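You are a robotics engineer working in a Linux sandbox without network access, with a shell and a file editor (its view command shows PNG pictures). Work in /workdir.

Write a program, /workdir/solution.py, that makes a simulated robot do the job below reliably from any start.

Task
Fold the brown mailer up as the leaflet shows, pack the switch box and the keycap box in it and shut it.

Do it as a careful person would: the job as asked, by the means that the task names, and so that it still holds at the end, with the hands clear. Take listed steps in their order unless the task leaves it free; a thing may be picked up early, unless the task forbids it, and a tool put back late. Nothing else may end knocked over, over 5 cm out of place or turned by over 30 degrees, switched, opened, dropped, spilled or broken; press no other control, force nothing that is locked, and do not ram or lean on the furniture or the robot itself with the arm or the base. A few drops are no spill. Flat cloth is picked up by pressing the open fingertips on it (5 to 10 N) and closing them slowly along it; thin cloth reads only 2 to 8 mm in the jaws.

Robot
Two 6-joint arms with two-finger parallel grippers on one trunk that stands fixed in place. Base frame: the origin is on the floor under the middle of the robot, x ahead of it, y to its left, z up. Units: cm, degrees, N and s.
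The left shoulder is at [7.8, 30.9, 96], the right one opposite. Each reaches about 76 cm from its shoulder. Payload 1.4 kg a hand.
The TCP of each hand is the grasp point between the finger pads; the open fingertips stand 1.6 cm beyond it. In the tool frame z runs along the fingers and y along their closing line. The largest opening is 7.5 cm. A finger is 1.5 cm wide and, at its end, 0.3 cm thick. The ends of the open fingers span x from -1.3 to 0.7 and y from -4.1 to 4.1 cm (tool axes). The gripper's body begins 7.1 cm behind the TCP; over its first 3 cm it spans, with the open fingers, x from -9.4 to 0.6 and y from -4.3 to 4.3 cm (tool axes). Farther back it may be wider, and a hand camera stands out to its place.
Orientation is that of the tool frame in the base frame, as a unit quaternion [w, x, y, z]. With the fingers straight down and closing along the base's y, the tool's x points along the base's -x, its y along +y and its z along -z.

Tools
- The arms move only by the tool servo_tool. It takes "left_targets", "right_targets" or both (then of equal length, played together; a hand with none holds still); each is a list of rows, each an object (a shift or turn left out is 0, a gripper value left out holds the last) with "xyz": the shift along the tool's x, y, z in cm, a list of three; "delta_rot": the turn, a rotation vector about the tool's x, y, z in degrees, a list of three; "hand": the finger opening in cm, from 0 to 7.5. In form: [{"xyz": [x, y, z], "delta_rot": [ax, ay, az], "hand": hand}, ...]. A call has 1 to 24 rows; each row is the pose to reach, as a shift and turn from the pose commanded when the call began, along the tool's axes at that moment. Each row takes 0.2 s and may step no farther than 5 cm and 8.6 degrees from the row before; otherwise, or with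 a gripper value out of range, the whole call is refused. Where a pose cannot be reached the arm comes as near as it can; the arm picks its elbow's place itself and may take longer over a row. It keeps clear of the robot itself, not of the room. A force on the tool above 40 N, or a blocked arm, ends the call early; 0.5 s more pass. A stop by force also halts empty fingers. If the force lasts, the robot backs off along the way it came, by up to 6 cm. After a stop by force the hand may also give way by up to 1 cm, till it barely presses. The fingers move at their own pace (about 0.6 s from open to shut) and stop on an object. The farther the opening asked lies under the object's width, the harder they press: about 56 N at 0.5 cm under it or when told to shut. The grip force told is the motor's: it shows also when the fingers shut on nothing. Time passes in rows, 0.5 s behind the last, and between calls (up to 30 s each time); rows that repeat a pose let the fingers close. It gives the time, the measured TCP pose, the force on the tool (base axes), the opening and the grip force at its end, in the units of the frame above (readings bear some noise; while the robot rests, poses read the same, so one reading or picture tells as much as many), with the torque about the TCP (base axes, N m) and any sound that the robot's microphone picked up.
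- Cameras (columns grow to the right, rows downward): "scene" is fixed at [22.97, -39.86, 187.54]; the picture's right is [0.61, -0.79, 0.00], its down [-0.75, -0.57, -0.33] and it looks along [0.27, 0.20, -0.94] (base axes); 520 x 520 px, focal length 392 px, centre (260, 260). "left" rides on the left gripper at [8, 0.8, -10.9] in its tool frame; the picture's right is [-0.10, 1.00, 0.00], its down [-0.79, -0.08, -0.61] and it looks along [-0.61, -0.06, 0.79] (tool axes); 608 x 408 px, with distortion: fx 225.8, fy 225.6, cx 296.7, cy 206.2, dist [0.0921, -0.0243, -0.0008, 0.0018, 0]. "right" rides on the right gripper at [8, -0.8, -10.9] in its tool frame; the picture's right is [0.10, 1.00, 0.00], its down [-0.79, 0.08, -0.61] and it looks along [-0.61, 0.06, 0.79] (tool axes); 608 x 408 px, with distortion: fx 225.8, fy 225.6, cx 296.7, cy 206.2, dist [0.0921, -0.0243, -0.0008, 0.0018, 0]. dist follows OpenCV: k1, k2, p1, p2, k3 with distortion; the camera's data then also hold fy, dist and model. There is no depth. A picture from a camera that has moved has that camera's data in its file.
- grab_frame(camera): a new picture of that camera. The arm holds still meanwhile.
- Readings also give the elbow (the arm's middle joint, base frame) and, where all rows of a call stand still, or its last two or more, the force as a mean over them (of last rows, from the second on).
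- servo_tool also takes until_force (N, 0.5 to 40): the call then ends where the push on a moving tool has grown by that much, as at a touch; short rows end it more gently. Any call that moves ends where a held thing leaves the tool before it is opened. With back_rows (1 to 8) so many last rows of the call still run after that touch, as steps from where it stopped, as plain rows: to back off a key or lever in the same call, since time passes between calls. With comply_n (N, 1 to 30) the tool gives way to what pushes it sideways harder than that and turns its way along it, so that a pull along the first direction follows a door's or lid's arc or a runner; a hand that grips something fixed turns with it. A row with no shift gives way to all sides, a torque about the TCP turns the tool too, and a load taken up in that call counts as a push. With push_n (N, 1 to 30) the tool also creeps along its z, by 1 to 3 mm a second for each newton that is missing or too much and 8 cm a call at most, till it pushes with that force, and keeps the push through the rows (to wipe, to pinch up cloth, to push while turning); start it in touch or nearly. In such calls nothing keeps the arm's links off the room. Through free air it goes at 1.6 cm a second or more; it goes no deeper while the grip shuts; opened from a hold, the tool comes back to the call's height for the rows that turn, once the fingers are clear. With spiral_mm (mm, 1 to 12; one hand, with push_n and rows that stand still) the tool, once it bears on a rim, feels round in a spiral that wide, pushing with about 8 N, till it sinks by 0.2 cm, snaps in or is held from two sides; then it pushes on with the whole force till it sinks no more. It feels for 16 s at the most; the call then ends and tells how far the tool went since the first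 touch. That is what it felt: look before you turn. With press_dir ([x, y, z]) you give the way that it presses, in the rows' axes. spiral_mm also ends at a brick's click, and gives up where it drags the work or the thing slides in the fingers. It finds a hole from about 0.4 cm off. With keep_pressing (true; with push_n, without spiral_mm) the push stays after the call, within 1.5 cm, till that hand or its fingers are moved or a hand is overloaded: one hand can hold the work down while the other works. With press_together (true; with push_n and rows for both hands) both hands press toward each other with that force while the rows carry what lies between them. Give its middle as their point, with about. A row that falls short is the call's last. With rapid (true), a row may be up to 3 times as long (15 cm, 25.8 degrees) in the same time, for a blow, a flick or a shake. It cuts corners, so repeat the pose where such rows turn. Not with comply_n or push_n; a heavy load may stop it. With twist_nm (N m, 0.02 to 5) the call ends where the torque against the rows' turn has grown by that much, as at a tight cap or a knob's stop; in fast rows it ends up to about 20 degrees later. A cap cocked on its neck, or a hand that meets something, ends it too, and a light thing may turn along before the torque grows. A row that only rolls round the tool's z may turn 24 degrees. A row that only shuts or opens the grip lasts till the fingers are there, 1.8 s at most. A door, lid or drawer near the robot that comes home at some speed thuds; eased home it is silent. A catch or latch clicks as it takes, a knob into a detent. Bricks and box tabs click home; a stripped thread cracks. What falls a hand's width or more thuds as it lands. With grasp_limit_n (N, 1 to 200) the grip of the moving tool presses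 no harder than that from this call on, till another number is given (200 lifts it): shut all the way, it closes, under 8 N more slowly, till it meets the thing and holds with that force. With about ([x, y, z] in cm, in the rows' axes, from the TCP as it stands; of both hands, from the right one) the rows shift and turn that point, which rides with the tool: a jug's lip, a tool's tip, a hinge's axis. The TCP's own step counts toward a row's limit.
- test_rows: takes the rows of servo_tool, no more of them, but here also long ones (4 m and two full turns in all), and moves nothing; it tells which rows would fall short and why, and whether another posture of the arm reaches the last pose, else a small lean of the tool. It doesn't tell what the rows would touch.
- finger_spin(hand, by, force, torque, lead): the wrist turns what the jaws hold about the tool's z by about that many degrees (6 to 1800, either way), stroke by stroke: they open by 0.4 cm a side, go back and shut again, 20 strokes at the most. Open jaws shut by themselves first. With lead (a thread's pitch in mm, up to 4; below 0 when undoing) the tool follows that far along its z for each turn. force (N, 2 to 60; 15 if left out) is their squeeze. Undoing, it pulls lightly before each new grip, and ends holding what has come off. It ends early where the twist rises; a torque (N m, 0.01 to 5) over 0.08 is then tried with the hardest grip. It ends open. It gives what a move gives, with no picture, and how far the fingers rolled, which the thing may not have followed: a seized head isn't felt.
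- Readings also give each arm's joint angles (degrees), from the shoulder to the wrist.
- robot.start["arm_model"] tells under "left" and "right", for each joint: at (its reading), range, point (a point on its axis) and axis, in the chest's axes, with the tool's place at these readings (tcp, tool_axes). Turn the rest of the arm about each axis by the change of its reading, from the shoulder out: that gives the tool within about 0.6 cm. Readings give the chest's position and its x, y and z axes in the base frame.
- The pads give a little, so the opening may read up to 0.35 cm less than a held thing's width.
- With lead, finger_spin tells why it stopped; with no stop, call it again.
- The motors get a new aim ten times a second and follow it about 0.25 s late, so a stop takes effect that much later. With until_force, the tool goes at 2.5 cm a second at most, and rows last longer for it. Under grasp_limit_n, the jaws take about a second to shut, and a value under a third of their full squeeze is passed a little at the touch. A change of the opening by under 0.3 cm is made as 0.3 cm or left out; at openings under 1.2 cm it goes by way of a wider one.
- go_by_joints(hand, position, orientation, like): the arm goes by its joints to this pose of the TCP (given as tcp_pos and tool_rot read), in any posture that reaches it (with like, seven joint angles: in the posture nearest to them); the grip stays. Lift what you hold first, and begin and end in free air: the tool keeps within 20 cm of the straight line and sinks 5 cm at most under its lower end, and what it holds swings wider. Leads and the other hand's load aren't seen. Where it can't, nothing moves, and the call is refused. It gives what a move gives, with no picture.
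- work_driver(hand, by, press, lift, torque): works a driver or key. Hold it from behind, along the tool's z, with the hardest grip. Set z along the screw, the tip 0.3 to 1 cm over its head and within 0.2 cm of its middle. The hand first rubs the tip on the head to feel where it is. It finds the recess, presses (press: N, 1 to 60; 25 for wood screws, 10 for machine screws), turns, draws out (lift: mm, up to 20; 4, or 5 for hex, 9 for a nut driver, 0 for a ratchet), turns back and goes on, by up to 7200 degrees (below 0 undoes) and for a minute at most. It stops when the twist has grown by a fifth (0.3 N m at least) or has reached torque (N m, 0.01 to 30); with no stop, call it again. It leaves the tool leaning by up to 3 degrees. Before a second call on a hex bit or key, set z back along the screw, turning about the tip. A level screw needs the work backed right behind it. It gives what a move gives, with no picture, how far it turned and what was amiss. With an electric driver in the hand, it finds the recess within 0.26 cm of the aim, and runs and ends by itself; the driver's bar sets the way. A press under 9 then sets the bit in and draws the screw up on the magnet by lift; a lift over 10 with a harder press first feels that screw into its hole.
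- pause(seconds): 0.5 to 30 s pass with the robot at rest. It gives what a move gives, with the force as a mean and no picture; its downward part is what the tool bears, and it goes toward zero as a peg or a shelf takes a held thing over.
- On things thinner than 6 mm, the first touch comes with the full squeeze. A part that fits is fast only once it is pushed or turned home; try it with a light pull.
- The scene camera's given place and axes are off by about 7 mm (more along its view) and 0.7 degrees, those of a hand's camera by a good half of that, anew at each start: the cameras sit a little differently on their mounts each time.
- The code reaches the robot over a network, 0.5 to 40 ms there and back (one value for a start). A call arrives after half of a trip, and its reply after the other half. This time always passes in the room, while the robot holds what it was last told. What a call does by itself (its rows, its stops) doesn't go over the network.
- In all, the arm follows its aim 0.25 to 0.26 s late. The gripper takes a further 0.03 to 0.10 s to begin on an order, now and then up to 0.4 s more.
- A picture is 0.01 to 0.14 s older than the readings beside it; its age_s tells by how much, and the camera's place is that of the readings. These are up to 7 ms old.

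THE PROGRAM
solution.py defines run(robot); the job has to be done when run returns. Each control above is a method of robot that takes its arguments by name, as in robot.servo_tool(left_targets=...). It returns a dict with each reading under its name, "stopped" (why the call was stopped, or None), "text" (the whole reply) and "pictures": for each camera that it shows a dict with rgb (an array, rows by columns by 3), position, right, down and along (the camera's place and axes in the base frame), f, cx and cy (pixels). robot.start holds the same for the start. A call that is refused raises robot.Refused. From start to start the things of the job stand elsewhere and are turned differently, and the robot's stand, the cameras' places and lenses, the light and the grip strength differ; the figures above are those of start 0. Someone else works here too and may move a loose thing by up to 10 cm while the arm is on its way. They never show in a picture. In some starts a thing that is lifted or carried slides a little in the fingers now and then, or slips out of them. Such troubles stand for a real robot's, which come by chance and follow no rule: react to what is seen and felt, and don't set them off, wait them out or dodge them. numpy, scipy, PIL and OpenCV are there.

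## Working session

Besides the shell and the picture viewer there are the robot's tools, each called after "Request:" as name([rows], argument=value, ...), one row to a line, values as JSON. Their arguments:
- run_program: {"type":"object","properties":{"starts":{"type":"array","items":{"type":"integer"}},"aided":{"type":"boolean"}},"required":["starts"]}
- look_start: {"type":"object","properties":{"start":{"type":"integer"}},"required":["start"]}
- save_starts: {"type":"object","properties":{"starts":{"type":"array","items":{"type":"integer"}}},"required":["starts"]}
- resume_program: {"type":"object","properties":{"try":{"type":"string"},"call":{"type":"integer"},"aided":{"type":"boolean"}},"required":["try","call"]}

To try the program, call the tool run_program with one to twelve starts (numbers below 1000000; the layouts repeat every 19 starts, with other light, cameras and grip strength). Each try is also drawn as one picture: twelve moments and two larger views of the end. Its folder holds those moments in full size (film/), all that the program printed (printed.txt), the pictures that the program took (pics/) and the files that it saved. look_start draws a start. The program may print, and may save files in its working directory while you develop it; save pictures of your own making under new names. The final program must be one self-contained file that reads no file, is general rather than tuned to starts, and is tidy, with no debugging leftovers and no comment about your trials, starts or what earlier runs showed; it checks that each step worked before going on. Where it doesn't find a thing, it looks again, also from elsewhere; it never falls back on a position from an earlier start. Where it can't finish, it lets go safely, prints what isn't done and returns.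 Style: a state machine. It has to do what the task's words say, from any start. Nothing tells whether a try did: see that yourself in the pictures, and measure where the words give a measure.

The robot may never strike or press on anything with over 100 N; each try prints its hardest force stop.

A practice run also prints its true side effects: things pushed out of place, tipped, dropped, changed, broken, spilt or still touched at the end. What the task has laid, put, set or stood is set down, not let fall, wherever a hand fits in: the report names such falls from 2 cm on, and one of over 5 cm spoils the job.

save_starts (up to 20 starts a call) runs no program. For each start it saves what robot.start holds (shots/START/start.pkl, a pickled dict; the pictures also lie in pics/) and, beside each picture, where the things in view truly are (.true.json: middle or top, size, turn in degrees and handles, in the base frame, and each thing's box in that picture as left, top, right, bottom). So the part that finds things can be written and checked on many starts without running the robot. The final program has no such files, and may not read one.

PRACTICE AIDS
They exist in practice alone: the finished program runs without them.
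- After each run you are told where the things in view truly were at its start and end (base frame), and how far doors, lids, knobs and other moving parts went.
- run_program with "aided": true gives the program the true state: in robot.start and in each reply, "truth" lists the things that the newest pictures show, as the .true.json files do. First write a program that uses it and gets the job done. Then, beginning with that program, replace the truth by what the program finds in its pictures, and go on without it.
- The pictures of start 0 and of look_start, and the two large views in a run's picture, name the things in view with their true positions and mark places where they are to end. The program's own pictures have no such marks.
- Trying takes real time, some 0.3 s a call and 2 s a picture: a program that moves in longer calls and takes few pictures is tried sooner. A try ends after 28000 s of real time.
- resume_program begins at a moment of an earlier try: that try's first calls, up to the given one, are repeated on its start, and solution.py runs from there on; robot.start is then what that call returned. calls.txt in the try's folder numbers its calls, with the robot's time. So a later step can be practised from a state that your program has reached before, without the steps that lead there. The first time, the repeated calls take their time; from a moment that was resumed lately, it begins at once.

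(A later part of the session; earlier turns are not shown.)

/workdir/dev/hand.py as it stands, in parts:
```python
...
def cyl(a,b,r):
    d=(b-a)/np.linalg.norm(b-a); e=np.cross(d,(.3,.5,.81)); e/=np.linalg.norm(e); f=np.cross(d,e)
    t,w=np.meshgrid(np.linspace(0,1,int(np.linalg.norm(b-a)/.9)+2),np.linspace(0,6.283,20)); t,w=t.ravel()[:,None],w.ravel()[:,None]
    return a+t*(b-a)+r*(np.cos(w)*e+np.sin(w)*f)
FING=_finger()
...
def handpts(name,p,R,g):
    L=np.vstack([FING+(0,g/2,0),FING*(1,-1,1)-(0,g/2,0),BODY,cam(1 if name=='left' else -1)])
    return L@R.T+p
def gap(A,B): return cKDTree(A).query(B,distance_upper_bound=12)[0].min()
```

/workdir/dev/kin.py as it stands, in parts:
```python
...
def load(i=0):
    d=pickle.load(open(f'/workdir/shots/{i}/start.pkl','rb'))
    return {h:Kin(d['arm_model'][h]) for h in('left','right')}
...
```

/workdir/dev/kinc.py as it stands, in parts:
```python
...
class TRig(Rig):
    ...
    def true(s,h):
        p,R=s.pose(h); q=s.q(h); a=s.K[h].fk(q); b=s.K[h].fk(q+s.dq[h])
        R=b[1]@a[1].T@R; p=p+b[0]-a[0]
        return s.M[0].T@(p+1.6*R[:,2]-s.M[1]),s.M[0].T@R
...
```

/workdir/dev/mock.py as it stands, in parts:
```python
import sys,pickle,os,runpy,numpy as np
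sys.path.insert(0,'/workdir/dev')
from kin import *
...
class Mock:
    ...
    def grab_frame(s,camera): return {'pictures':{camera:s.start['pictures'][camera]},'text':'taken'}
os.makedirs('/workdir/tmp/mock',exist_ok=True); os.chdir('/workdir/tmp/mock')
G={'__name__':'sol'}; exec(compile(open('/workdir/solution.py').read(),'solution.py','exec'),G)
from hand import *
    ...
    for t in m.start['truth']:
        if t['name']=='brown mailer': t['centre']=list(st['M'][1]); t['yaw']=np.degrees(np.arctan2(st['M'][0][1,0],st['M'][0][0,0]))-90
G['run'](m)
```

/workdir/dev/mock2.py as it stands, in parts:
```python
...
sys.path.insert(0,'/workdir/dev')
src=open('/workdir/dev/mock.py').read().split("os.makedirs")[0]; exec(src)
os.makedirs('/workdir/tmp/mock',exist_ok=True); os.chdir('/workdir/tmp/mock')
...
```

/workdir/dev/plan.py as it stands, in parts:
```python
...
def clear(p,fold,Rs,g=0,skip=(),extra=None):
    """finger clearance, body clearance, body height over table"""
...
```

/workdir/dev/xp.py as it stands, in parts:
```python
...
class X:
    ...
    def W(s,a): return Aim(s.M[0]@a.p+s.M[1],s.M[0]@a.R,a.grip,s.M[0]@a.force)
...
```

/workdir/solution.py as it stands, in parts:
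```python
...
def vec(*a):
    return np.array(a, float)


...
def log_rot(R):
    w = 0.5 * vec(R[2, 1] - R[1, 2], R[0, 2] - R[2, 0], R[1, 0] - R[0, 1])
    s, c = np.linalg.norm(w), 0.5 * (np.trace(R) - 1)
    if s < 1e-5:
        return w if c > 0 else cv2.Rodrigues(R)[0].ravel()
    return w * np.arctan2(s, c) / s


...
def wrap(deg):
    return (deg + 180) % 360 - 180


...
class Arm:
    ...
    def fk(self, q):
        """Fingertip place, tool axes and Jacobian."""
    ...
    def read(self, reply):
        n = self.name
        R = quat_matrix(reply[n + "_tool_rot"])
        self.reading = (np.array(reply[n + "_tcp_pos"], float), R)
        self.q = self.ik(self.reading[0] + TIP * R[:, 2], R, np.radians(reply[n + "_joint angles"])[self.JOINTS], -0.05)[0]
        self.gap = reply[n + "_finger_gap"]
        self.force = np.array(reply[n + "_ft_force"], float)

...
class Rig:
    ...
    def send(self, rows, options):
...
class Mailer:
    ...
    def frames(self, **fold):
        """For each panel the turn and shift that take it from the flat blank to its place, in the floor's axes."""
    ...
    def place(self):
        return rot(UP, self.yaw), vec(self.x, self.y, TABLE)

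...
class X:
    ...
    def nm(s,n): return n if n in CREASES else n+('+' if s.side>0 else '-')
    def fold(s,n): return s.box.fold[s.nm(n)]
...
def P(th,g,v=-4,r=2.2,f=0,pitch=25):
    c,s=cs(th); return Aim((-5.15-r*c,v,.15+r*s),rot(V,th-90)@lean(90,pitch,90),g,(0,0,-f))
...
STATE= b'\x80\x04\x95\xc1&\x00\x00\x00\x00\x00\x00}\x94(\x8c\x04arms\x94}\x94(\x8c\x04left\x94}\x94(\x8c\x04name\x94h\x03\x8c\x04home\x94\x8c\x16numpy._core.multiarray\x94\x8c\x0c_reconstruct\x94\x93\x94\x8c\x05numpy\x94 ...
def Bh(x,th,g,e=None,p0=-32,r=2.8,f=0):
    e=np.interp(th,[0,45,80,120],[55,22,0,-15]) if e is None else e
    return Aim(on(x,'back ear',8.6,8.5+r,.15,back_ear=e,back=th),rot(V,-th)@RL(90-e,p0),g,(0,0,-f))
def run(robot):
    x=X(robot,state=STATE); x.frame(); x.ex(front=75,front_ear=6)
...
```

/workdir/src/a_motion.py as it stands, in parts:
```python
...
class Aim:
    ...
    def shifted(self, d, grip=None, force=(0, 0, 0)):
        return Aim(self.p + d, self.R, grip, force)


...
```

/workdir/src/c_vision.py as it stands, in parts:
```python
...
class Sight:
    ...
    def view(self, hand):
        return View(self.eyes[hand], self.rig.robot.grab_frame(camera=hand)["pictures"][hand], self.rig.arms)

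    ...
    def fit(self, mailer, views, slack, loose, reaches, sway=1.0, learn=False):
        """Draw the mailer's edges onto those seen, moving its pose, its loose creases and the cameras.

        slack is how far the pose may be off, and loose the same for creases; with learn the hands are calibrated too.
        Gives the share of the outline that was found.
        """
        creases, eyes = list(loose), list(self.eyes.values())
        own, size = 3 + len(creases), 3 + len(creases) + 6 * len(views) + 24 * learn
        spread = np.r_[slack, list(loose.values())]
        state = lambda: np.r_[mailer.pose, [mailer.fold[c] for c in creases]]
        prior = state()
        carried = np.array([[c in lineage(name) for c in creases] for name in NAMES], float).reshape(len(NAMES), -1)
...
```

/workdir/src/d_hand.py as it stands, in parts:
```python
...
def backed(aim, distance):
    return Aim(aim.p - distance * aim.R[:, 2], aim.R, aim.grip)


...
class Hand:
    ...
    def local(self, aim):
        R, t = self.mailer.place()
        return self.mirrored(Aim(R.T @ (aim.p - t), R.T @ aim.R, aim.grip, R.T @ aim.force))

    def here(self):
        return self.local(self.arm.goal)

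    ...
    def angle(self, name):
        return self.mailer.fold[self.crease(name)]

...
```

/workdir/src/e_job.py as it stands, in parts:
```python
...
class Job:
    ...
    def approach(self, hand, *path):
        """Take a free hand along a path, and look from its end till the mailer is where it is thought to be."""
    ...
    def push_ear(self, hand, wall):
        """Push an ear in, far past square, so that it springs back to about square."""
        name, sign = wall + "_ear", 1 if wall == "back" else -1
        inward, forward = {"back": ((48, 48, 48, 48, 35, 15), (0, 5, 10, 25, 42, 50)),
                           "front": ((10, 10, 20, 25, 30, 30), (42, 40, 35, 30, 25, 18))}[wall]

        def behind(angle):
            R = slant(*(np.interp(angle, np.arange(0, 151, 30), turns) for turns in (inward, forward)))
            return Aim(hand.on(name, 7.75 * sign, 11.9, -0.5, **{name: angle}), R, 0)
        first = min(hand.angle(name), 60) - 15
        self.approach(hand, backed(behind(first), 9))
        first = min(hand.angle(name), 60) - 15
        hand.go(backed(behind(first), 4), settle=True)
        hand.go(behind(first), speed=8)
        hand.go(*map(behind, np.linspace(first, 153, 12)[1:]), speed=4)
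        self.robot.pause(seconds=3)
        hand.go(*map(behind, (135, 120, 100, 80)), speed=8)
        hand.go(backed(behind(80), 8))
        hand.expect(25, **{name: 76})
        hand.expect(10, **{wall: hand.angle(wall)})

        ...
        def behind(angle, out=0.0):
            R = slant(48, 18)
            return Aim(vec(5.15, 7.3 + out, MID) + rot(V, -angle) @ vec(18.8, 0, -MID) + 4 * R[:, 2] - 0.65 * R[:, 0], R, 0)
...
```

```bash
        hand.expect(4, lid=2)

    def squash_wing(self, hand):
        """Sweep a wing flat onto the lid between the jaws, so that it springs back to square."""
        def astride(v, grip, force=0.0, behind=0.7):
            return by_finger(hand.on("lid", 16.6, v, MID - behind, lid=0), rot(V, 1) @ crosswise(65), grip, 1, (0, -force, 0))
        self.approach(hand, backed(astride(13, 3.9), 6))
        hand.go(astride(13, 3.9), settle=True)
        for v, force in ((9.5, 1), (8, 5), (6.5, 5), (5, 3)):
            hand.push(astride(v, 3.9, force))
        hand.relax()
        hand.go(*(astride(4.5, grip, behind=0.3) for grip in (3, 2, 1, 0, 0, 0, 0)))
        self.check_pinch(hand, "the lid and its wing", 0.35, 1.0)
        hand.go(*(astride(4.5, grip, behind=0.6) for grip in (1.5, 3, 4.5, 6, 7, 7)))
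        hand.go(astride(13, 7), backed(astride(13, 7), 5))
        hand.expect(12, wing=93)
        self.look(hand)

    def bend_flap(self, hand):
        """Pinch the tuck flap from the side and swing it over."""
        def flap(angle, lid, grip=0, force=0.0):
            return Aim(hand.on("flap", 23.23, 4.6, MID, flap=angle, lid=lid), rot(V, 2 - angle - lid) @ crosswise(68), grip, (force, 0, 0))
        self.approach(hand, backed(flap(hand.angle("flap"), hand.angle("lid"), 4), 12))
        start, lid = hand.angle("flap"), hand.angle("lid")
        hand.go(backed(flap(start, lid, 4), 7), settle=True)
        hand.go(flap(start, lid, 4), *gripping(flap(start, lid), 0), speed=8)
        self.check_pinch(hand, "the tuck flap")
        hand.go(*(flap(angle, np.interp(angle, [0, 50], [lid, -12]), force=min(angle / 20, 4.5))
                  for angle in np.linspace(start, 100, 8)[1:]), speed=4)
        hand.go(flap(75, -6), flap(50, 1), *gripping(flap(50, 1), 3, 3), backed(flap(50, 1, 3), 8), speed=8)
        hand.expect(15, flap=48)
        hand.expect(5, lid=1)
        self.look(hand)

    def fold_wing(self, index):
        """Fold a wing in, and with the second one the tuck flap, while the other hand holds the mailer."""
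        hand = self.hands[index]
        holder = self.other(hand)
        if abs(self.mailer.pose[2]) > 10:
            turner = self.left if self.mailer.pose[2] > 0 else self.right
            self.park(self.other(turner))
            self.turn(turner, 0)
        self.park(hand)
        self.hold_side(holder)
        if hand.angle("wing") < 42:
            self.bend_wing(hand)
        if hand.angle("wing") < 84:
            self.squash_wing(hand)
        if min(hand.angle("wing"), holder.angle("wing")) >= 84 and hand.angle("flap") < 38:
            self.bend_flap(hand)
        self.leave(holder)

    def shut(self):
        """Bring the lid down with the flap drawn in between the jaws, and press it home."""
        hand, watcher = self.right, self.left

        def hooked(lid, flap, pitch, down=0.0):
            return by_finger(hand.on("flap", 24.33, 1.5, lid=lid, flap=flap), rot(V, -pitch) @ crosswise(42), 7.4, -1, -down * UP)

        def caged(lid, flap, along):
            front = hand.on("flap", 24.33, 1.5, lid=lid, flap=flap)
            span = hand.on("lid", 11 + along, 1.5, lid=lid) - front
            return by_finger(front, rot(V, -np.degrees(np.arctan2(span[2], span[0]))) @ crosswise(42), min(np.linalg.norm(span), 7.4), -1)
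        watcher.go(Aim((-6, 20, 16), crosswise(50), 7), Aim((2, 22, 12), crosswise(50), 7))
        self.look(watcher, hand)
        first = hooked(hand.angle("lid"), hand.angle("flap"), 15).shifted(0.25 * U, 7.4)
        hand.go(first.shifted(vec(-2, 12, 4), 7.4), first.shifted(vec(-2, 6, 3)), first.shifted(UP), settle=True)
        for step in ((4, 60, 15, 1), (12, 67, 10, 1.5), (22, 70, 2, 1.5), (32, 72, -6, 1)):
            hand.push(hooked(*step))
        for step in ((37, 82, 4.6), (40, 92, 4), (42, 102, 3.7), (45, 113, 3.7), (55, 113, 5), (65, 112, 6.3)):
            hand.push(caged(*step), speed=3, tries=2)
            hand.expect(9, lid=step[0], flap=step[1])
            self.look(watcher)
        for lid, grip, pitch, down in ((71, 5.5, 18, 2), (79, 7.4, 8, 5), (90, 7.4, 0, 8)):
            hand.push(by_finger(hand.on("lid", 17.5, 1.5, lid=lid), rot(V, -pitch) @ crosswise(42), grip, 1, -down * UP), speed=2, tries=2)
        hand.relax()
        hand.go(hand.here().shifted(8 * UP), Aim((2, 20, 14), crosswise(50), 7))
        hand.expect(15, lid=90, flap=88)
        self.look(watcher, hand)

    # ------------------------------------------------------------ the state machine

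    def next_state(self):
        """The first step that isn't done, by what is known of the mailer and the boxes."""
        mailer, fold = self.mailer, self.mailer.fold
        if not self.cleared:
            return ("clear_table",)
        if not (self.left.latched and self.right.latched):
            if fold["front"] < 18:
                off = np.abs(mailer.pose - (*self.spot, -5))
                return ("place",) if (off > (3.5, 4, 15)).any() else ("lift_front",)
            if fold["back"] < 55:
                return ("fold_front",) if fold["front"] < 66 else ("fold_back",)
            return ("fold_sides",)
        for index, box in enumerate(self.boxes):
            if not box.packed:
                return ("pack", index)
        if fold["lid"] > 84:
            return None
        for index, hand in enumerate(self.hands):
            if hand.angle("wing") < 84:
                return ("fold_wing", index)
        return ("fold_wing", 1) if fold["flap"] < 38 else ("shut",)

    def step(self):
        name, *arguments = self.state
        self.tries[self.state] = self.tries.get(self.state, 0) + 1
        if self.tries[self.state] > self.TRIES.get(name, 4):
            self.state = None
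            return
        self.state = getattr(self, name)(*arguments) or self.next_state()

    def run(self):
        while self.state:
            self.step()
        self.park(*self.hands)


def run(robot):
    Job(robot).run()
E
python3 - <<'E'
s=open('/workdir/src/b_model.py').read()
s=s.replace('''width, colour, hand):
        self.name, self.length, self.width, self.colour, self.hand = name, length, width, colour, hand''','''width, colour):
        self.name, self.length, self.width, self.colour = name, length, width, colour''')
open('/workdir/src/b_model.py','w').write(s)
s=open('/workdir/src/c_vision.py').read()
s=s.replace('box.colour(view) & view.open','view.coloured(box.colour)')
s=s.replace('''    def overlap(self''','''    def coloured(self, colour):
        if colour == "yellow":
            return self.open & (self.yellow > 0.65) & (self.red < 0.35 * self.yellow) & (self.red > -0.1)
        return self.open & (self.yellow < -0.16) & (self.red > 0.04)

    def overlap(self''')
s=s.replace('''CELLS = np''','''WIDE = (30, 25, 20, 14, 10, 7, 5, 4, 3)       # how far edges are sought, in pixels, round by round
CELLS = np''')
open('/workdir/src/c_vision.py','w').write(s)
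s=open('/workdir/src/d_hand.py').read()
s=s.replace('''        self.way_out = []  ''','''        self.latched = False             # whether the side wall on this hand's side is locked
        self.way_out = []  ''')
open('/workdir/src/d_hand.py','w').write(s)
s=open('/workdir/src/a_motion.py').read()
a=s.index('    def anchor(')
s=s[:a]+'''    def anchor(self, hand):
        """In free air, give the servo an absolute aim; rows count from it."""
        self.arms[hand].resync()
        self.take(self.robot.go_by_joints(hand=hand, position=self.reply[hand + "_tcp_pos"],
                                          orientation=self.reply[hand + "_tool_rot"],
                                          like=self.reply[hand + "_joint angles"]))
'''
s=s.replace('''        self.anchored = False            # whether the servo's own aim is known exactly
''','')
s=s.replace('''        self.robot, self.reply = robot, robot.start
''','''        self.robot, self.reply, self.heard = robot, robot.start, ""
''').replace('''        self.reply = reply
        for arm''','''        self.reply = reply
        self.heard += " ".join(line for line in reply["text"].split("\\n") if "click" in line or "thud" in line)
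        for arm''')
open('/workdir/src/a_motion.py','w').write(s)
E
grep -h -i "click" runs/04*/log.txt | head -3; grep -h -i "left the tool\|out of reach" runs/0[345]*/log.txt | head -4 | cut -c1-250
```

```text
  call 232 ['heard: click']
  call 227 ['heard: click']
  call 262 ['heard: click']
  call 165 ['left hand out of reach, approached as far as the arm can: row 3 (row 3: the arm would meet the other arm; short by 0.9 cm and 0.0 degrees)']
  call 167 ['left hand out of reach, approached as far as the arm can: row 1 (row 1: the arm would meet the other arm; short by 2.4 cm and 1.0 degrees)']
  call 181 ["right hand out of reach, approached as far as the arm can: row 8 (row 8: the arm would meet the robot's body; short by 2.6 cm and 1.0 degrees)"]
  call 182 ["right hand out of reach, approached as far as the arm can: row 1 (row 1: the arm would meet the robot's body; short by 1.8 cm and 0.0 degrees)"]
```

```bash
cd /workdir && mkdir -p dev/old && mv dev/[efghj][0-9].py dev/xp.py dev/base.py dev/old/ && cat > dev/spy.py <<'E'


import pickle,io,traceback,copy,time,sys
LOG=open('log.txt','w')
def log(*a): print(*a,file=LOG,flush=True)
np.set_printoptions(suppress=True,linewidth=200,precision=1)
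TN={'front wall':'front','back wall':'back','lid':'lid','tuck flap':'flap'}
for _s,_t in (('left','+'),('right','-')):
    TN.update({f'{_s} outer wall':'outer'+_t,f'{_s} wall top':'top'+_t,f'{_s} inner wall':'inner'+_t,f'{_s} front ear':'front_ear'+_t,f'{_s} back ear':'back_ear'+_t,f'{_s} lid wing':'wing'+_t})
AB={'front':'F','back':'B','lid':'L','flap':'T'}
for _t in '+-': AB.update({'outer'+_t:'o'+_t,'top'+_t:'t'+_t,'inner'+_t:'i'+_t,'front_ear'+_t:'fe'+_t,'back_ear'+_t:'be'+_t,'wing'+_t:'w'+_t})
def fm(v): return ','.join('%.1f'%x for x in v)
class Spy:
    def __init__(s,r,n=0):
        s.r=r; s.n=n; s.start=r.start; s.Refused=r.Refused; s.T={}; s.note(r.start); s.shown={}; s.pics=[]; s.trace=open('trace.txt','w')
    def note(s,r):
        for t in r.get('truth') or []: s.T[t['name']]=t
    def folds(s): return {TN[n[13:]]:t['now'] for n,t in s.T.items() if n[13:] in TN}
    def pose(s):
        t=s.T['brown mailer']; return vec(*t['centre'][:2],wrap(t['yaw']+90))
    def tsum(s,full=False):
        t=s.T.get('brown mailer')
        if not t: return ''
        o=f"M{t['centre'][0]},{t['centre'][1]},{wrap(t['yaw']+90):.0f}"+(f" t{t['tilt']}" if t['tilt'] else '')
        for k,v in sorted(s.folds().items()):
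            if abs(v-s.shown.get(k,0))>1.6 or full and abs(v)>1.6 and k[:3] not in('top',): o+=f" {AB[k]}={v:.0f}"; s.shown[k]=v
        return o
    def __getattr__(s,k):
        f=getattr(s.r,k)
        def g(**a):
            s.n+=1; r=f(**a); s.note(r)
            if k=='grab_frame': s.pics.append((s.n,a['camera']))
            odd=[l[:150] for l in r['text'].split('\n') if not l.startswith(('left_','right_','time_s','chest','left joints allow','right joints allow','stops so far','taken','grasp limit','The grip')) and l]
            if odd: log('  call',s.n,odd)
            fr=sys._getframe(1); nm=[]
            while fr:
                if isinstance(fr.f_locals.get('self'),Job) and fr.f_code.co_name in Job.__dict__ and fr.f_code.co_name not in('step','run'): nm.append(f'{fr.f_code.co_name}:{fr.f_lineno}')
                fr=fr.f_back
            o=''
            if k=='servo_tool':
                for h in JOB.hands:
                    if h.name+'_targets' in a:
                        arm=copy.copy(h.arm); arm.read(r); p=h.local(arm.pose()).p
                        o+=f" {h.name[0]}({fm(p)}) e({fm(p-h.here().p)}) g{arm.gap:.2f}"
            print(s.n,nm[0] if nm else '',k[:4] if k!='servo_tool' else '',o,s.tsum(),file=s.trace,flush=True)
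            return r
        return g
CLS=dict(Job=Job,Rig=Rig,Arm=Arm,Aim=Aim,Hand=Hand,Sight=Sight,Eye=Eye,View=View,Mailer=Mailer,Box=Box)
def dumps(o):
    b=io.BytesIO(); p=pickle.Pickler(b); p.persistent_id=lambda x: 'robot' if isinstance(x,Spy) else x.__name__ if isinstance(x,type) and x.__name__ in CLS else None
    p.dump(o); return b.getvalue()
def loads(b,robot=None):
    u=pickle.Unpickler(io.BytesIO(b)); u.persistent_load=lambda k: robot if k=='robot' else CLS[k]; return u.load()
_track=Sight.track
def track(S,m,views,slack):
    spy=JOB.robot; rec=dumps(dict(m=m,slack=slack,eyes=S.eyes,pics=spy.pics[-len(views):],pose=spy.T and spy.pose(),fold=spy.folds(),state=JOB.state)); t0=time.time()
    q=_track(S,m,views,slack); o=f"  look {spy.n} {''.join(v.eye.arm.name[0] for v in views)} q{q:.2f}"
    if spy.T:
        open(f'look{spy.n:03d}.pk','wb').write(rec)
        d=m.pose-spy.pose(); d[2]=wrap(d[2]); bad=np.abs(d/(.8,.8,3)).max()>1; o+=f" d{fm(d)}"+'!'*int(bad)
        if bad and CHEAT: m.pose=spy.pose()
        for c,v in spy.folds().items():
            e=m.fold[c]-v
            if abs(e)>5: o+=f" {AB[c]}{m.fold[c]:.0f}/{v:.0f}"+'!'*int(abs(e)>9)
            if abs(e)>9 and CHEAT: m.fold[c]=v; m.doubt.setdefault(c,5)
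        if CHEAT: m.doubt={c:min(s,5) for c,s in m.doubt.items()}; q=max(q,.9)
    else: o+=' '+fm(m.pose)+''.join(f' {AB[c]}{m.fold[c]:.0f}' for c in m.doubt if m.doubt[c]>2)
    log(o); return q
Sight.track=track
_find=Sight.find_box
def find(S,box,views):
    p=_find(S,box,views); t=JOB.robot.T.get(box.name)
    log('  box',JOB.robot.n,box.name[:3],None if p is None else fm(p) if not t else 'd'+fm([*(p[:2]-t['centre'][:2]),(p[2]-t['yaw']+90)%180-90])); return p
Sight.find_box=find
_fit=Sight.fit
def fit(S,m,views,*a,**k):
    q=_fit(S,m,views,*a,**k)
    if k.get('learn'):
        log('  calib',len(views),'q%.2f'%q,'pose',fm(m.pose),'sway',fm(10*np.percentile([np.linalg.norm(v.eye.pose(v.q)[1]-v.t) for v in views],[50,100])),'mm',fm(np.percentile([np.degrees(np.linalg.norm(log_rot(v.eye.pose(v.q)[0]@v.R.T))) for v in views],[50,100])),'deg')
        log('   ',*[fm(np.degrees(e.arm.offset))+' mount '+fm(e.error[:3]*10) for e in S.eyes.values()])
    elif k.get('sway',1)>5 and q<.75: log('  weak',JOB.robot.n,round(q,2))
    return q
Sight.fit=fit
_step=Job.step
def step(J):
    spy=J.robot; log('==',*J.state,'call',spy.n,'t%.0f'%J.rig.reply['time_s'],spy.tsum(True))
    if J.state[0]!='calibrate': open(f'st{spy.n:03d}.st','wb').write(dumps((J,spy.n,spy.T)))
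    if J.state[0]==UNTIL: J.state=None; return
    _step(J)
Job.step=step
def run(robot):
    global JOB
    spy=Spy(robot)
    if STATE:
        JOB,spy.n,T=loads(STATE,spy); spy.T={**T,**spy.T}; JOB.rig.reply=robot.start
    else: JOB=Job(spy)
    try: JOB.run(); log('END',spy.n,spy.tsum(True),*[f"{b.name[:3]} {fm(spy.T[b.name]['centre'])}" for b in JOB.boxes if b.name in spy.T])
    except Exception as e:
        log('FAIL',spy.n,type(e).__name__,str(e)[:150],[f'{f.name}:{f.lineno}' for f in traceback.extract_tb(e.__traceback__)[4:]],spy.tsum(True))
        for c in ('left','right','scene'): robot.grab_frame(camera=c)
E
cat > dev/mk <<'E'
#!/bin/bash
# mk CHEAT UNTIL [statefile]
cd /workdir; cat src/[a-z]_*.py dev/spy.py > solution.py
python3 - "$@" >> solution.py <<'P'
import sys
a=sys.argv[1:]+['']*3
print('CHEAT=',int(a[0] or 0)); print('UNTIL=',repr(a[1])); print('STATE=',open(a[2],'rb').read() if a[2] else None)
P
python3 -m py_compile solution.py
E
cat > dev/mock3.py <<'E'
import sys,pickle,os,json,numpy as np
sys.path.insert(0,'/workdir/dev')
src=open('/workdir/dev/mock.py').read().split("os.makedirs")[0]; exec(src)
os.makedirs('/workdir/tmp/mock',exist_ok=True); os.chdir('/workdir/tmp/mock')
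G={'__name__':'sol'}; exec(compile(open('/workdir/solution.py').read(),'solution.py','exec'),G)
from hand import *
import cv2
I=int(sys.argv[1]); TR={}
for c in('scene','left','right'): TR.update({t['name']:t for t in json.load(open(f'/workdir/shots/{I}/pics/000_{c}.true.json'))['things']})
PT={}
for n,(_,_,_,o) in G['PANELS'].items():
    o=np.array(o,'f4'); g=np.stack(np.meshgrid(*[np.linspace(a,b,int((b-a)/.5)+2) for a,b in zip(o.min(0),o.max(0))]),-1).reshape(-1,2)
    g=g[[cv2.pointPolygonTest(o,(float(a),float(b)),True)>-.05 for a,b in g]]; PT[n]=np.c_[g,np.full(len(g),.15)]
now={}; worst={}; cmd=G['Arm'].command; send=G['Rig'].send; grip={}
NF=2*len(FING); H=-np.r_[FING[:,2],FING[:,2]]
def wrist(a,p,R):
    J=a.fk(a.q_goal+a.offset)[2]; ax=J[3:,4]; W=p+R@np.array([-4.4,0,-18.03])
    if ax[:2]@(W[:2]-a.points[0][:2])+30*ax[2]<0: ax=-ax
    return cyl(W+3*ax,W+8.8*ax,3)
prev={}
def low(k,v): worst[k]=min(worst.get(k,99),v)
SH=max([t['centre'][1]+t['size'][0]/2 for n,t in TR.items() if 't-shirt' in n] or [-40])
def command(a,aim):
    r=cmd(a,aim)
    if aim.grip is not None: grip[a.name]=aim.grip
    p,R,_=a.fk(a.q_goal+a.offset); now[a.name]=P=np.vstack([handpts(a.name,p,R,grip.get(a.name,a.gap)),wrist(a,p,R)])
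    if len(now)==2: low('hands',gap(now['left'][::2],now['right'][::2])-2)
    low(a.name[0]+':table',P[NF:,2].min()-74.7)
    low(a.name[0]+':trunk',np.hypot(np.maximum(P[:,0]-15,0),np.maximum(np.abs(P[:,2]-88)-1,0)).min()-3)
    low(a.name[0]+':shirt',np.hypot(np.maximum(P[:,1]-SH,0),np.maximum(P[:,2]-78,0)).min())
    e=np.degrees(np.linalg.norm(G['log_rot'](R.T@aim.R))); d=np.linalg.norm(p-aim.p)
    if e>4: low(a.name[0]+':ik',-e)
    if d>.2: low(a.name[0]+':ikp',-d)
    J=G['JOB']; Rb,tb=J.mailer.place()
    if J.state and J.state[0]!='place': check(a.name,(P-tb)@Rb,J)
    return r
def check(nm,Q,J):
    tf=cKDTree(Q[:NF][H>3.1]); tbody=cKDTree(Q[NF:])
    for n,(r_,t_) in J.mailer.frames().items():
        X=PT[n]@r_.T+t_
        low(nm[0]+'B:'+G['AB'].get(n,n),tbody.query(X,distance_upper_bound=3)[0].min())
        if len(sys.argv)>2: low(nm[0]+'f:'+G['AB'].get(n,n),tf.query(X,distance_upper_bound=3)[0].min()+.3)
def send2(g,rows,o):
    send(g,rows,o)
    w={k:round(float(v),1) for k,v in worst.items() if v<.9}; old=dict(prev); prev.clear(); prev.update(w); w={k:v for k,v in w.items() if v<old.get(k,9)-.25}
    fr=sys._getframe(1)
    while not(isinstance(fr.f_locals.get('self'),G['Job'])): fr=fr.f_back
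    if w: G['log'](f' {fr.f_code.co_name}:{fr.f_lineno}',*[f'{k}={v}' for k,v in w.items()])
    worst.clear()
G['Arm'].command=command; G['Rig'].send=send2
Job,Sight=G['Job'],G['Sight']; vec=G['vec']
def survey(J):
    t=TR['brown mailer']; J.mailer.pose=vec(*t['centre'][:2],G['wrap'](t['yaw']+90)); return ('calibrate',)
def spot(J):
    for b in J.boxes: b.pose=vec(*TR[b.name]['centre'][:2],TR[b.name]['yaw'])
    C=G['CELLS']; J.free=np.uint8((C[...,0]>32)&(C[...,0]<74)&(C[...,1]>SH)&(C[...,1]<SH+80)); J.spot=vec(46,max(0,SH+29)); J.views=[]
Job.survey=survey; Job.choose_spot=spot; Job.look=lambda *a,**k:0; Job.check_pinch=Job.check_box=lambda *a:None
Sight.fit=lambda *a,**k:1; Sight.find_box=lambda S,b,v:b.pose
class FV:
    def __init__(s,e): s.eye=e; s.q=e.arm.q; s.t=e.pose(s.q)[1]
Sight.view=lambda S,h: FV(S.eyes[h])
cal=Job.calibrate
def calibrate(J):
    J.views=[J.sight.view('left')]*2; return cal(J)
Job.calibrate=calibrate
G['Rig'].heard=property(lambda s:'click',lambda s,v:None)
m=Mock(I); m.start['truth']=[]
G['run'](m)
print(open('log.txt').read().replace('\n ',' |'))
E
dev/mk 1 && time python3 dev/mock3.py 18
```

```text
== survey call 0 t0 
== calibrate call 0 t0  |calibrate:883 l:ik=-18.8 l:ikp=-1.7 |calibrate:883 l:trunk=0.8 |calibrate:883 r:ik=-8.8 |calibrate:883 r:trunk=0.8
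== clear_table call 15 t0 
== place call 65 t0  |place:1030 r:ik=-4.2
== lift_front call 76 t0  |lift_front:1096 l:table=0.8
== fold_front call 105 t0  |fold_front:1131 l:table=0.7
== fold_back call 123 t0  |fold_back:1148 l:table=0.5 |fold_back:1152 l:table=0.5 l:trunk=0.6
== fold_sides call 157 t0  |carry:1122 rB:T=0.2 |push_ear:1176 hands=-0.2 |approach:845 l:trunk=-0.7 |clamp_ears:1200 hands=0.0 |clamp_ears:1203 lB:fe+=0.8 |leave:860 hands=0.4 |approach:845 r:trunk=-1.3 |right_back:1215 lB:fe+=0.8 |right_back:1218 lB:fe+=0.8 |roll_side:1236 lB:L=0.7 lB:w+=0.7 |roll_side:1239 lB:L=0.8 lB:fe+=0.8 lB:w+=0.8 |fold_sides:1279 rB:L=0.9 rB:w-=0.8 |leave:860 lB:fe+=0.8 |roll_side:1236 rB:L=0.6 rB:T=0.8 rB:w-=0.6 |roll_side:1239 rB:L=0.7 rB:w-=0.7 |leave:860 rB:L=0.9 rB:w-=0.8
== pack 0 call 277 t0  |turn:1296 lB:T=0.6 |carry:1122 lB:L=0.2 lB:T=0.2 lB:w+=0.2 |pack:1316 lB:T=0.1 |set_down:963 lB:L=0.0 lB:w-=0.1
== pack 1 call 321 t0  |approach:845 r:ik=-8.2 |turn:1296 rB:T=0.3 |carry:1122 rB:L=0.1 rB:w-=0.1 |pack:1316 rB:T=0.1 |set_down:963 rB:L=0.1 rB:w+=0.2
== fold_wing 0 call 366 t0  |carry:1122 rB:T=0.6 |bend_wing:1341 hands=0.6 lB:T=0.3
== fold_wing 1 call 413 t0  |bend_wing:1341 hands=0.6
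== shut call 456 t0  |shut:1412 rB:T=0.6 |shut:1414 rB:L=0.1 rB:T=0.0 rB:w-=0.3
END 487 

real	0m10.767s
user	0m10.790s
sys	0m0.092s
```

```bash
cd /workdir && python3 - <<'E'
s=open('src/e_job.py').read()
s=s.replace('''        first = min(hand.angle(name), 60) - 15
        self.approach(hand, backed(behind(first), 9))
        first = min(hand.angle(name), 60) - 15
        hand.go(backed(behind(first), 4), settle=True)
''','''        self.approach(hand, behind(min(hand.angle(name), 60) - 15).shifted(vec(0, 5, 7), 0))
        first = min(hand.angle(name), 60) - 15
        hand.go(behind(first).shifted(vec(0, 3, 3)), settle=True)
''')
open('src/e_job.py','w').write(s)
E
dev/mk 1 lift_front; cat > dev/lg <<'E'
#!/bin/bash
# lg N : logs of the last N runs
cd /workdir; for R in $(ls -d runs/* | tail -${1:-1}); do echo "#### $R"; grep -E "${2:-.}" $R/log.txt | cut -c1-260 | tr '\n' '|' | sed 's/|==/\n==/g; s/|FAIL/\nFAIL/; s/|END/\nEND/; s/|  */| /g'; echo; done
E
chmod +x dev/lg
```

```text
(no output)
```

Request:
run_program(starts=[18,15,9,14], aided=true)

```text
start 18: the program ran to its end; ended at 101 s after 81 calls; force stops 0; side effects: none; picture: runs/058_start18/film.png
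truly, at the start (base frame, cm): brown mailer middle [46.7, -5.1, 74.1], turned -65.0 degrees; switch box middle [43.2, 23.0, 74.8], turned 169.0 degrees; brown mailer inside top [47.1, -4.9, 74.3], turned -65.0 degrees; keycap box middle [44.4, -28.8, 74.8], turned -149.0 degrees; screen spray middle [44.0, 45.6, 79.5], turned -90.0 degrees; air blower middle [43.5, 52.3, 79.8], turned -90.0 degrees; red lens brush middle [43.0, 58.8, 78.8], turned -90.0 degrees; putty pot middle [52.5, 48.3, 76.9], turned -90.0 degrees; folded teal t-shirt middle [56.4, -52.6, 76.9], turned -89.0 degrees; lens fluid bottle middle [53.0, 55.3, 77.4], turned -90.0 degrees; folded black t-shirt middle [58.1, -52.1, 74.9], turned -91.0 degrees; cleaning caddy middle [53.3, 52.8, 75.2], turned -90.0 degrees; brown mailer left inner wall middle [39.2, 11.3, 74.1], turned to -0.0 degrees (shut 90.0, open 0.0); brown mailer left wall top middle [40.5, 8.5, 74.1], turned to -0.0 degrees (shut 90.0, open 0.0); brown mailer right front ear middle [44.1, -18.2, 74.1], turned to -0.0 degrees (shut 90.0, open 0.0)
truly, at the end (base frame, cm): brown mailer middle [45.9, -0.8, 74.2], turned -90.0 degrees; switch box middle [43.2, 31.8, 74.8], turned 172.0 degrees; brown mailer inside top [46.3, -0.8, 74.3], turned -90.0 degrees; keycap box middle [44.7, -31.6, 74.8], turned -180.0 degrees; brown mailer right inner wall middle [45.9, -18.9, 74.2], turned to 0.0 degrees (shut 90.0, open 0.0); putty pot middle [52.5, 48.3, 76.9], turned -90.0 degrees; brown mailer left inner wall middle [45.8, 17.3, 74.2], turned to -0.0 degrees (shut 90.0, open 0.0); brown mailer right wall top middle [45.9, -15.8, 74.2], turned to 0.1 degrees (shut 90.0, open 0.0); brown mailer right front ear middle [38.0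, -11.6, 74.2], turned to 0.0 degrees (shut 90.0, open 0.0); brown mailer left wall top middle [45.8, 14.2, 74.2], turned to 0.2 degrees (shut 90.0, open 0.0); brown mailer right outer wall middle [45.9, -12.5, 74.2], turned to -0.0 degrees (shut 90.0, open 0.0); brown mailer left front ear middle [37.9, 9.9, 74.2], turned to 0.0 degrees (shut 90.0, open 0.0); folded teal t-shirt middle [56.4, -52.6, 76.9], turned -89.0 degrees; brown mailer left outer wall middle [45.8, 11.0, 74.2], turned to -0.0 degrees (shut 90.0, open 0.0); folded black t-shirt middle [58.1, -52.1, 74.9], turned -91.0 degrees; cleaning caddy middle [53.3, 52.8, 75.2], turned -90.0 degrees
truly, parts that move: brown mailer left inner wall turns from 90 (shut) to 0 (open) degrees: -0 at the start, -0 to -0 on the way, -0 at the end; brown mailer left wall top turns from 90 (shut) to 0 (open) degrees: -0 at the start, -0 to 0.2 on the way, 0.2 at the end; brown mailer right front ear turns from 90 (shut) to 0 (open) degrees: -0 at the start, -0 to -0 on the way, 0 at the end; brown mailer front wall turns from 90 (shut) to 0 (open) degrees: 0 at the start, 0 to 0 on the way, 0 at the end; brown mailer left outer wall turns from 90 (shut) to 0 (open) degrees: -0 at the start, -0 to -0 on the way, -0 at the end; brown mailer left front ear turns from 90 (shut) to 0 (open) degrees: -0 at the start, -0 to -0 on the way, 0 at the end; brown mailer right outer wall turns from 90 (shut) to 0 (open) degrees: -0 at the start, -0 to -0 on the way, -0 at the end; brown mailer left back ear turns from 90 (shut) to 0 (open) degrees: 0 at the start, 0 to 0 on the way, 0 at the end

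start 15: the program ran to its end; ended at 116 s after 91 calls; force stops 0; side effects: none; picture: runs/058_start15/film.png
truly, at the start (base frame, cm): brown mailer middle [45.6, 4.4, 74.1], turned -4.0 degrees; switch box middle [41.8, 37.8, 74.8], turned -115.0 degrees; brown mailer inside top [45.6, 4.8, 74.3], turned -4.0 degrees; keycap box middle [40.2, -19.6, 74.8], turned 4.0 degrees; brown mailer left back ear middle [35.4, 13.0, 74.1], turned to 0.0 degrees (shut 90.0, open 0.0); brown mailer left lid wing middle [36.9, 21.0, 74.1], turned to 0.0 degrees (shut 90.0, open 0.0); brown mailer left inner wall middle [27.5, 5.6, 74.1], turned to -0.0 degrees (shut 90.0, open 0.0); brown mailer left wall top middle [30.6, 5.4, 74.1], turned to -0.0 degrees (shut 90.0, open 0.0); brown mailer left outer wall middle [33.9, 5.2, 74.1], turned to -0.0 degrees (shut 90.0, open 0.0); brown mailer back wall middle [46.1, 12.5, 74.1], turned to -0.0 degrees (shut 90.0, open 0.0); brown mailer lid middle [46.6, 20.4, 74.1], turned to -0.0 degrees (shut 90.0, open 0.0); brown mailer left front ear middle [34.4, -2.7, 74.1], turned to -0.0 degrees (shut 90.0, open 0.0); brown mailer tuck flap middle [47.1, 27.9, 74.1], turned to -0.0 degrees (shut 90.0, open 0.0); folded teal t-shirt middle [51.4, -42.6, 76.9], turned -89.0 degrees; folded black t-shirt middle [53.1, -42.1, 74.9], turned -91.0 degrees; brown mailer front wall middle [45.1, -3.6, 74.1], turned to 0.0 degrees (shut 90.0, open 0.0)
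truly, at the end (base frame, cm): brown mailer middle [44.7, -0.8, 74.2], turned -85.0 degrees; switch box middle [41.8, 37.8, 74.8], turned -115.0 degrees; brown mailer inside top [45.1, -0.7, 74.3], turned -85.0 degrees; keycap box middle [32.7, -20.4, 74.8], turned 93.0 degrees; folded teal t-shirt middle [51.4, -42.6, 76.9], turned -89.0 degrees; folded black t-shirt middle [53.1, -42.1, 74.9], turned -91.0 degrees; brown mailer right inner wall middle [46.2, -18.8, 74.2], turned to 0.0 degrees (shut 90.0, open 0.0); brown mailer left inner wall middle [43.2, 17.3, 74.2], turned to 0.0 degrees (shut 90.0, open 0.0); brown mailer right front ear middle [37.7, -12.1, 74.2], turned to -0.0 degrees (shut 90.0, open 0.0); brown mailer right wall top middle [46.0, -15.7, 74.2], turned to 0.1 degrees (shut 90.0, open 0.0); brown mailer left wall top middle [43.4, 14.2, 74.2], turned to 0.1 degrees (shut 90.0, open 0.0); brown mailer right outer wall middle [45.7, -12.5, 74.2], turned to -0.0 degrees (shut 90.0, open 0.0); putty pot middle [47.5, 58.3, 76.9], turned -90.0 degrees; brown mailer left front ear middle [35.9, 9.3, 74.2], turned to 0.0 degrees (shut 90.0, open 0.0); brown mailer left outer wall middle [43.7, 10.9, 74.2], turned to 0.0 degrees (shut 90.0, open 0.0); brown mailer right back ear middle [53.5, -10.8, 74.2], turned to 0.1 degrees (shut 90.0, open 0.0)
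truly, parts that move: brown mailer left back ear turns from 90 (shut) to 0 (open) degrees: 0 at the start, -0.1 to 0.2 on the way, 0.2 at the end; brown mailer left lid wing turns from 90 (shut) to 0 (open) degrees: 0 at the start, 0 to 0 on the way, 0 at the end; brown mailer left inner wall turns from 90 (shut) to 0 (open) degrees: -0 at the start, -0 to -0 on the way, 0 at the end; brown mailer left wall top turns from 90 (shut) to 0 (open) degrees: -0 at the start, -0 to 0.1 on the way, 0.1 at the end; brown mailer left outer wall turns from 90 (shut) to 0 (open) degrees: -0 at the start, -0 to -0 on the way, 0 at the end; brown mailer back wall turns from 90 (shut) to 0 (open) degrees: -0 at the start, -0 to 0.1 on the way, -0 at the end; brown mailer lid turns from 90 (shut) to 0 (open) degrees: -0 at the start, -0 to -0 on the way, 0 at the end; brown mailer left front ear turns from 90 (shut) to 0 (open) degrees: -0 at the start, -0 to -0 on the way, 0 at the end

start 9: the program ran to its end; ended at 98 s after 73 calls; force stops 0; side effects: none; picture: runs/058_start9/film.png
truly, at the start (base frame, cm): brown mailer middle [46.7, 17.8, 74.1], turned -165.0 degrees; switch box middle [40.2, 36.6, 74.8], turned -78.0 degrees; brown mailer inside top [46.8, 17.4, 74.3], turned -165.0 degrees; keycap box middle [40.3, -12.5, 74.8], turned -126.0 degrees; brown mailer right front ear middle [34.3, 22.7, 74.1], turned to -0.0 degrees (shut 90.0, open 0.0); brown mailer front wall middle [44.7, 25.6, 74.1], turned to 0.0 degrees (shut 90.0, open 0.0); brown mailer right lid wing middle [41.4, -0.1, 74.1], turned to 0.0 degrees (shut 90.0, open 0.0); brown mailer right back ear middle [38.4, 7.4, 74.1], turned to 0.0 degrees (shut 90.0,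 open 0.0); brown mailer right inner wall middle [29.2, 13.2, 74.1], turned to -0.0 degrees (shut 90.0, open 0.0); brown mailer right outer wall middle [35.4, 14.8, 74.1], turned to -0.0 degrees (shut 90.0, open 0.0); brown mailer right wall top middle [32.3, 14.0, 74.1], turned to -0.0 degrees (shut 90.0, open 0.0); brown mailer left front ear middle [55.1, 28.2, 74.1], turned to -0.0 degrees (shut 90.0, open 0.0); brown mailer lid middle [50.8, 2.4, 74.1], turned to -0.0 degrees (shut 90.0, open 0.0); brown mailer back wall middle [48.8, 10.0, 74.1], turned to -0.0 degrees (shut 90.0, open 0.0); brown mailer tuck flap middle [52.8, -4.8, 74.1], turned to -0.0 degrees (shut 90.0, open 0.0); brown mailer left outer wall middle [58.1, 20.8, 74.1], turned to -0.0 degrees (shut 90.0, open 0.0)
truly, at the end (base frame, cm): brown mailer middle [43.1, 7.4, 74.2], turned -110.0 degrees; switch box middle [40.2, 36.6, 74.8], turned -78.0 degrees; brown mailer inside top [43.5, 7.3, 74.3], turned -110.0 degrees; keycap box middle [33.5, -16.9, 74.8], turned -65.0 degrees; brown mailer left front ear middle [39.2, 20.2, 74.2], turned to 0.1 degrees (shut 90.0, open 0.0); folded teal t-shirt middle [51.4, -37.6, 76.9], turned -89.0 degrees; brown mailer left inner wall middle [49.2, 24.5, 74.2], turned to -0.0 degrees (shut 90.0, open 0.0); folded black t-shirt middle [53.1, -37.1, 74.9], turned -91.0 degrees; brown mailer left wall top middle [48.1, 21.6, 74.2], turned to 0.1 degrees (shut 90.0, open 0.0); brown mailer left outer wall middle [47.0, 18.5, 74.2], turned to 0.0 degrees (shut 90.0, open 0.0); screen spray middle [39.0, 60.6, 79.5], turned -90.0 degrees; brown mailer front wall middle [35.5, 10.1, 74.2], turned to 0.1 degrees (shut 90.0, open 0.0); brown mailer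 right inner wall middle [37.0, -9.6, 74.2], turned to 0.0 degrees (shut 90.0, open 0.0); brown mailer left back ear middle [54.1, 14.9, 74.2], turned to 0.1 degrees (shut 90.0, open 0.0); brown mailer right wall top middle [38.0, -6.7, 74.2], turned to 0.0 degrees (shut 90.0, open 0.0); putty pot middle [47.5, 63.3, 76.9], turned -90.0 degrees
truly, parts that move: brown mailer right front ear turns from 90 (shut) to 0 (open) degrees: -0 at the start, -0 to -0 on the way, 0 at the end; brown mailer front wall turns from 90 (shut) to 0 (open) degrees: 0 at the start, 0 to 0.1 on the way, 0.1 at the end; brown mailer right lid wing turns from 90 (shut) to 0 (open) degrees: 0 at the start, 0 to 0 on the way, 0 at the end; brown mailer right back ear turns from 90 (shut) to 0 (open) degrees: 0 at the start, 0 to 0.1 on the way, 0.1 at the end; brown mailer right inner wall turns from 90 (shut) to 0 (open) degrees: -0 at the start, -0 to -0 on the way, 0 at the end; brown mailer right outer wall turns from 90 (shut) to 0 (open) degrees: -0 at the start, -0 to -0 on the way, 0 at the end; brown mailer right wall top turns from 90 (shut) to 0 (open) degrees: -0 at the start, -0 to -0 on the way, 0 at the end; brown mailer left front ear turns from 90 (shut) to 0 (open) degrees: -0 at the start, -0 to 0.1 on the way, 0.1 at the end

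start 14: the program ran to its end; ended at 71 s after 62 calls; force stops 0; side effects: none; picture: runs/058_start14/film.png
truly, at the start (base frame, cm): brown mailer middle [36.1, 0.4, 74.1], turned -77.0 degrees; switch box middle [42.2, 24.4, 74.8], turned -14.0 degrees; brown mailer inside top [36.5, 0.5, 74.3], turned -77.0 degrees; keycap box middle [35.9, -25.5, 74.8], turned -23.0 degrees; brown mailer right front ear middle [30.9, -11.9, 74.1], turned to -0.0 degrees (shut 90.0, open 0.0); brown mailer left inner wall middle [31.9, 18.0, 74.1], turned to -0.0 degrees (shut 90.0, open 0.0); brown mailer left wall top middle [32.6, 15.0, 74.1], turned to -0.0 degrees (shut 90.0, open 0.0); brown mailer left outer wall middle [33.4, 11.8, 74.1], turned to -0.0 degrees (shut 90.0, open 0.0); brown mailer right outer wall middle [38.8, -11.0, 74.1], turned to -0.0 degrees (shut 90.0, open 0.0); brown mailer left back ear middle [41.3, 12.7, 74.1], turned to 0.0 degrees (shut 90.0, open 0.0); brown mailer right wall top middle [39.6, -14.2, 74.1], turned to -0.0 degrees (shut 90.0, open 0.0); brown mailer right inner wall middle [40.3, -17.2, 74.1], turned to -0.0 degrees (shut 90.0, open 0.0); brown mailer front wall middle [28.3, -1.5, 74.1], turned to 0.0 degrees (shut 90.0, open 0.0); brown mailer left front ear middle [25.9, 9.0, 74.1], turned to -0.0 degrees (shut 90.0, open 0.0); brown mailer left lid wing middle [49.3, 13.7, 74.1], turned to 0.0 degrees (shut 90.0, open 0.0); brown mailer right back ear middle [46.3, -8.2, 74.1], turned to 0.0 degrees (shut 90.0, open 0.0)
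truly, at the end (base frame, cm): brown mailer middle [36.1, 0.4, 74.1], turned -77.0 degrees; switch box middle [41.5, 30.4, 74.8], turned 15.0 degrees; brown mailer inside top [36.5, 0.5, 74.3], turned -77.0 degrees; keycap box middle [35.9, -25.5, 74.8], turned -23.0 degrees; brown mailer right back ear middle [46.3, -8.2, 74.1], turned to 0.0 degrees (shut 90.0, open 0.0); brown mailer left front ear middle [25.9, 9.0, 74.1], turned to -0.0 degrees (shut 90.0, open 0.0); brown mailer left wall top middle [32.6, 15.0, 74.1], turned to -0.0 degrees (shut 90.0, open 0.0); brown mailer left outer wall middle [33.4, 11.8, 74.1], turned to -0.0 degrees (shut 90.0, open 0.0); brown mailer left inner wall middle [31.9, 18.0, 74.1], turned to -0.0 degrees (shut 90.0, open 0.0); brown mailer right wall top middle [39.6, -14.2, 74.1], turned to -0.0 degrees (shut 90.0, open 0.0); brown mailer right outer wall middle [38.8, -11.0, 74.1], turned to -0.0 degrees (shut 90.0, open 0.0); brown mailer right inner wall middle [40.3, -17.2, 74.1], turned to -0.0 degrees (shut 90.0, open 0.0); brown mailer right lid wing middle [53.9, -5.4, 74.1], turned to 0.0 degrees (shut 90.0, open 0.0); brown mailer left back ear middle [41.3, 12.7, 74.1], turned to 0.0 degrees (shut 90.0, open 0.0); brown mailer back wall middle [43.9, 2.3, 74.1], turned to -0.0 degrees (shut 90.0, open 0.0); brown mailer front wall middle [28.3, -1.5, 74.1], turned to 0.0 degrees (shut 90.0, open 0.0)
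truly, parts that move: brown mailer right front ear turns from 90 (shut) to 0 (open) degrees: -0 at the start, -0 to -0 on the way, -0 at the end; brown mailer left inner wall turns from 90 (shut) to 0 (open) degrees: -0 at the start, -0 to -0 on the way, -0 at the end; brown mailer left wall top turns from 90 (shut) to 0 (open) degrees: -0 at the start, -0 to -0 on the way, -0 at the end; brown mailer left outer wall turns from 90 (shut) to 0 (open) degrees: -0 at the start, -0 to -0 on the way, -0 at the end; brown mailer right outer wall turns from 90 (shut) to 0 (open) degrees: -0 at the start, -0 to -0 on the way, -0 at the end; brown mailer left back ear turns from 90 (shut) to 0 (open) degrees: 0 at the start, 0 to 0 on the way, 0 at the end; brown mailer right wall top turns from 90 (shut) to 0 (open) degrees: -0 at the start, -0 to -0 on the way, -0 at the end; brown mailer right inner wall turns from 90 (shut) to 0 (open) degrees: -0 at the start, -0 to -0 on the way, -0 at the end
```

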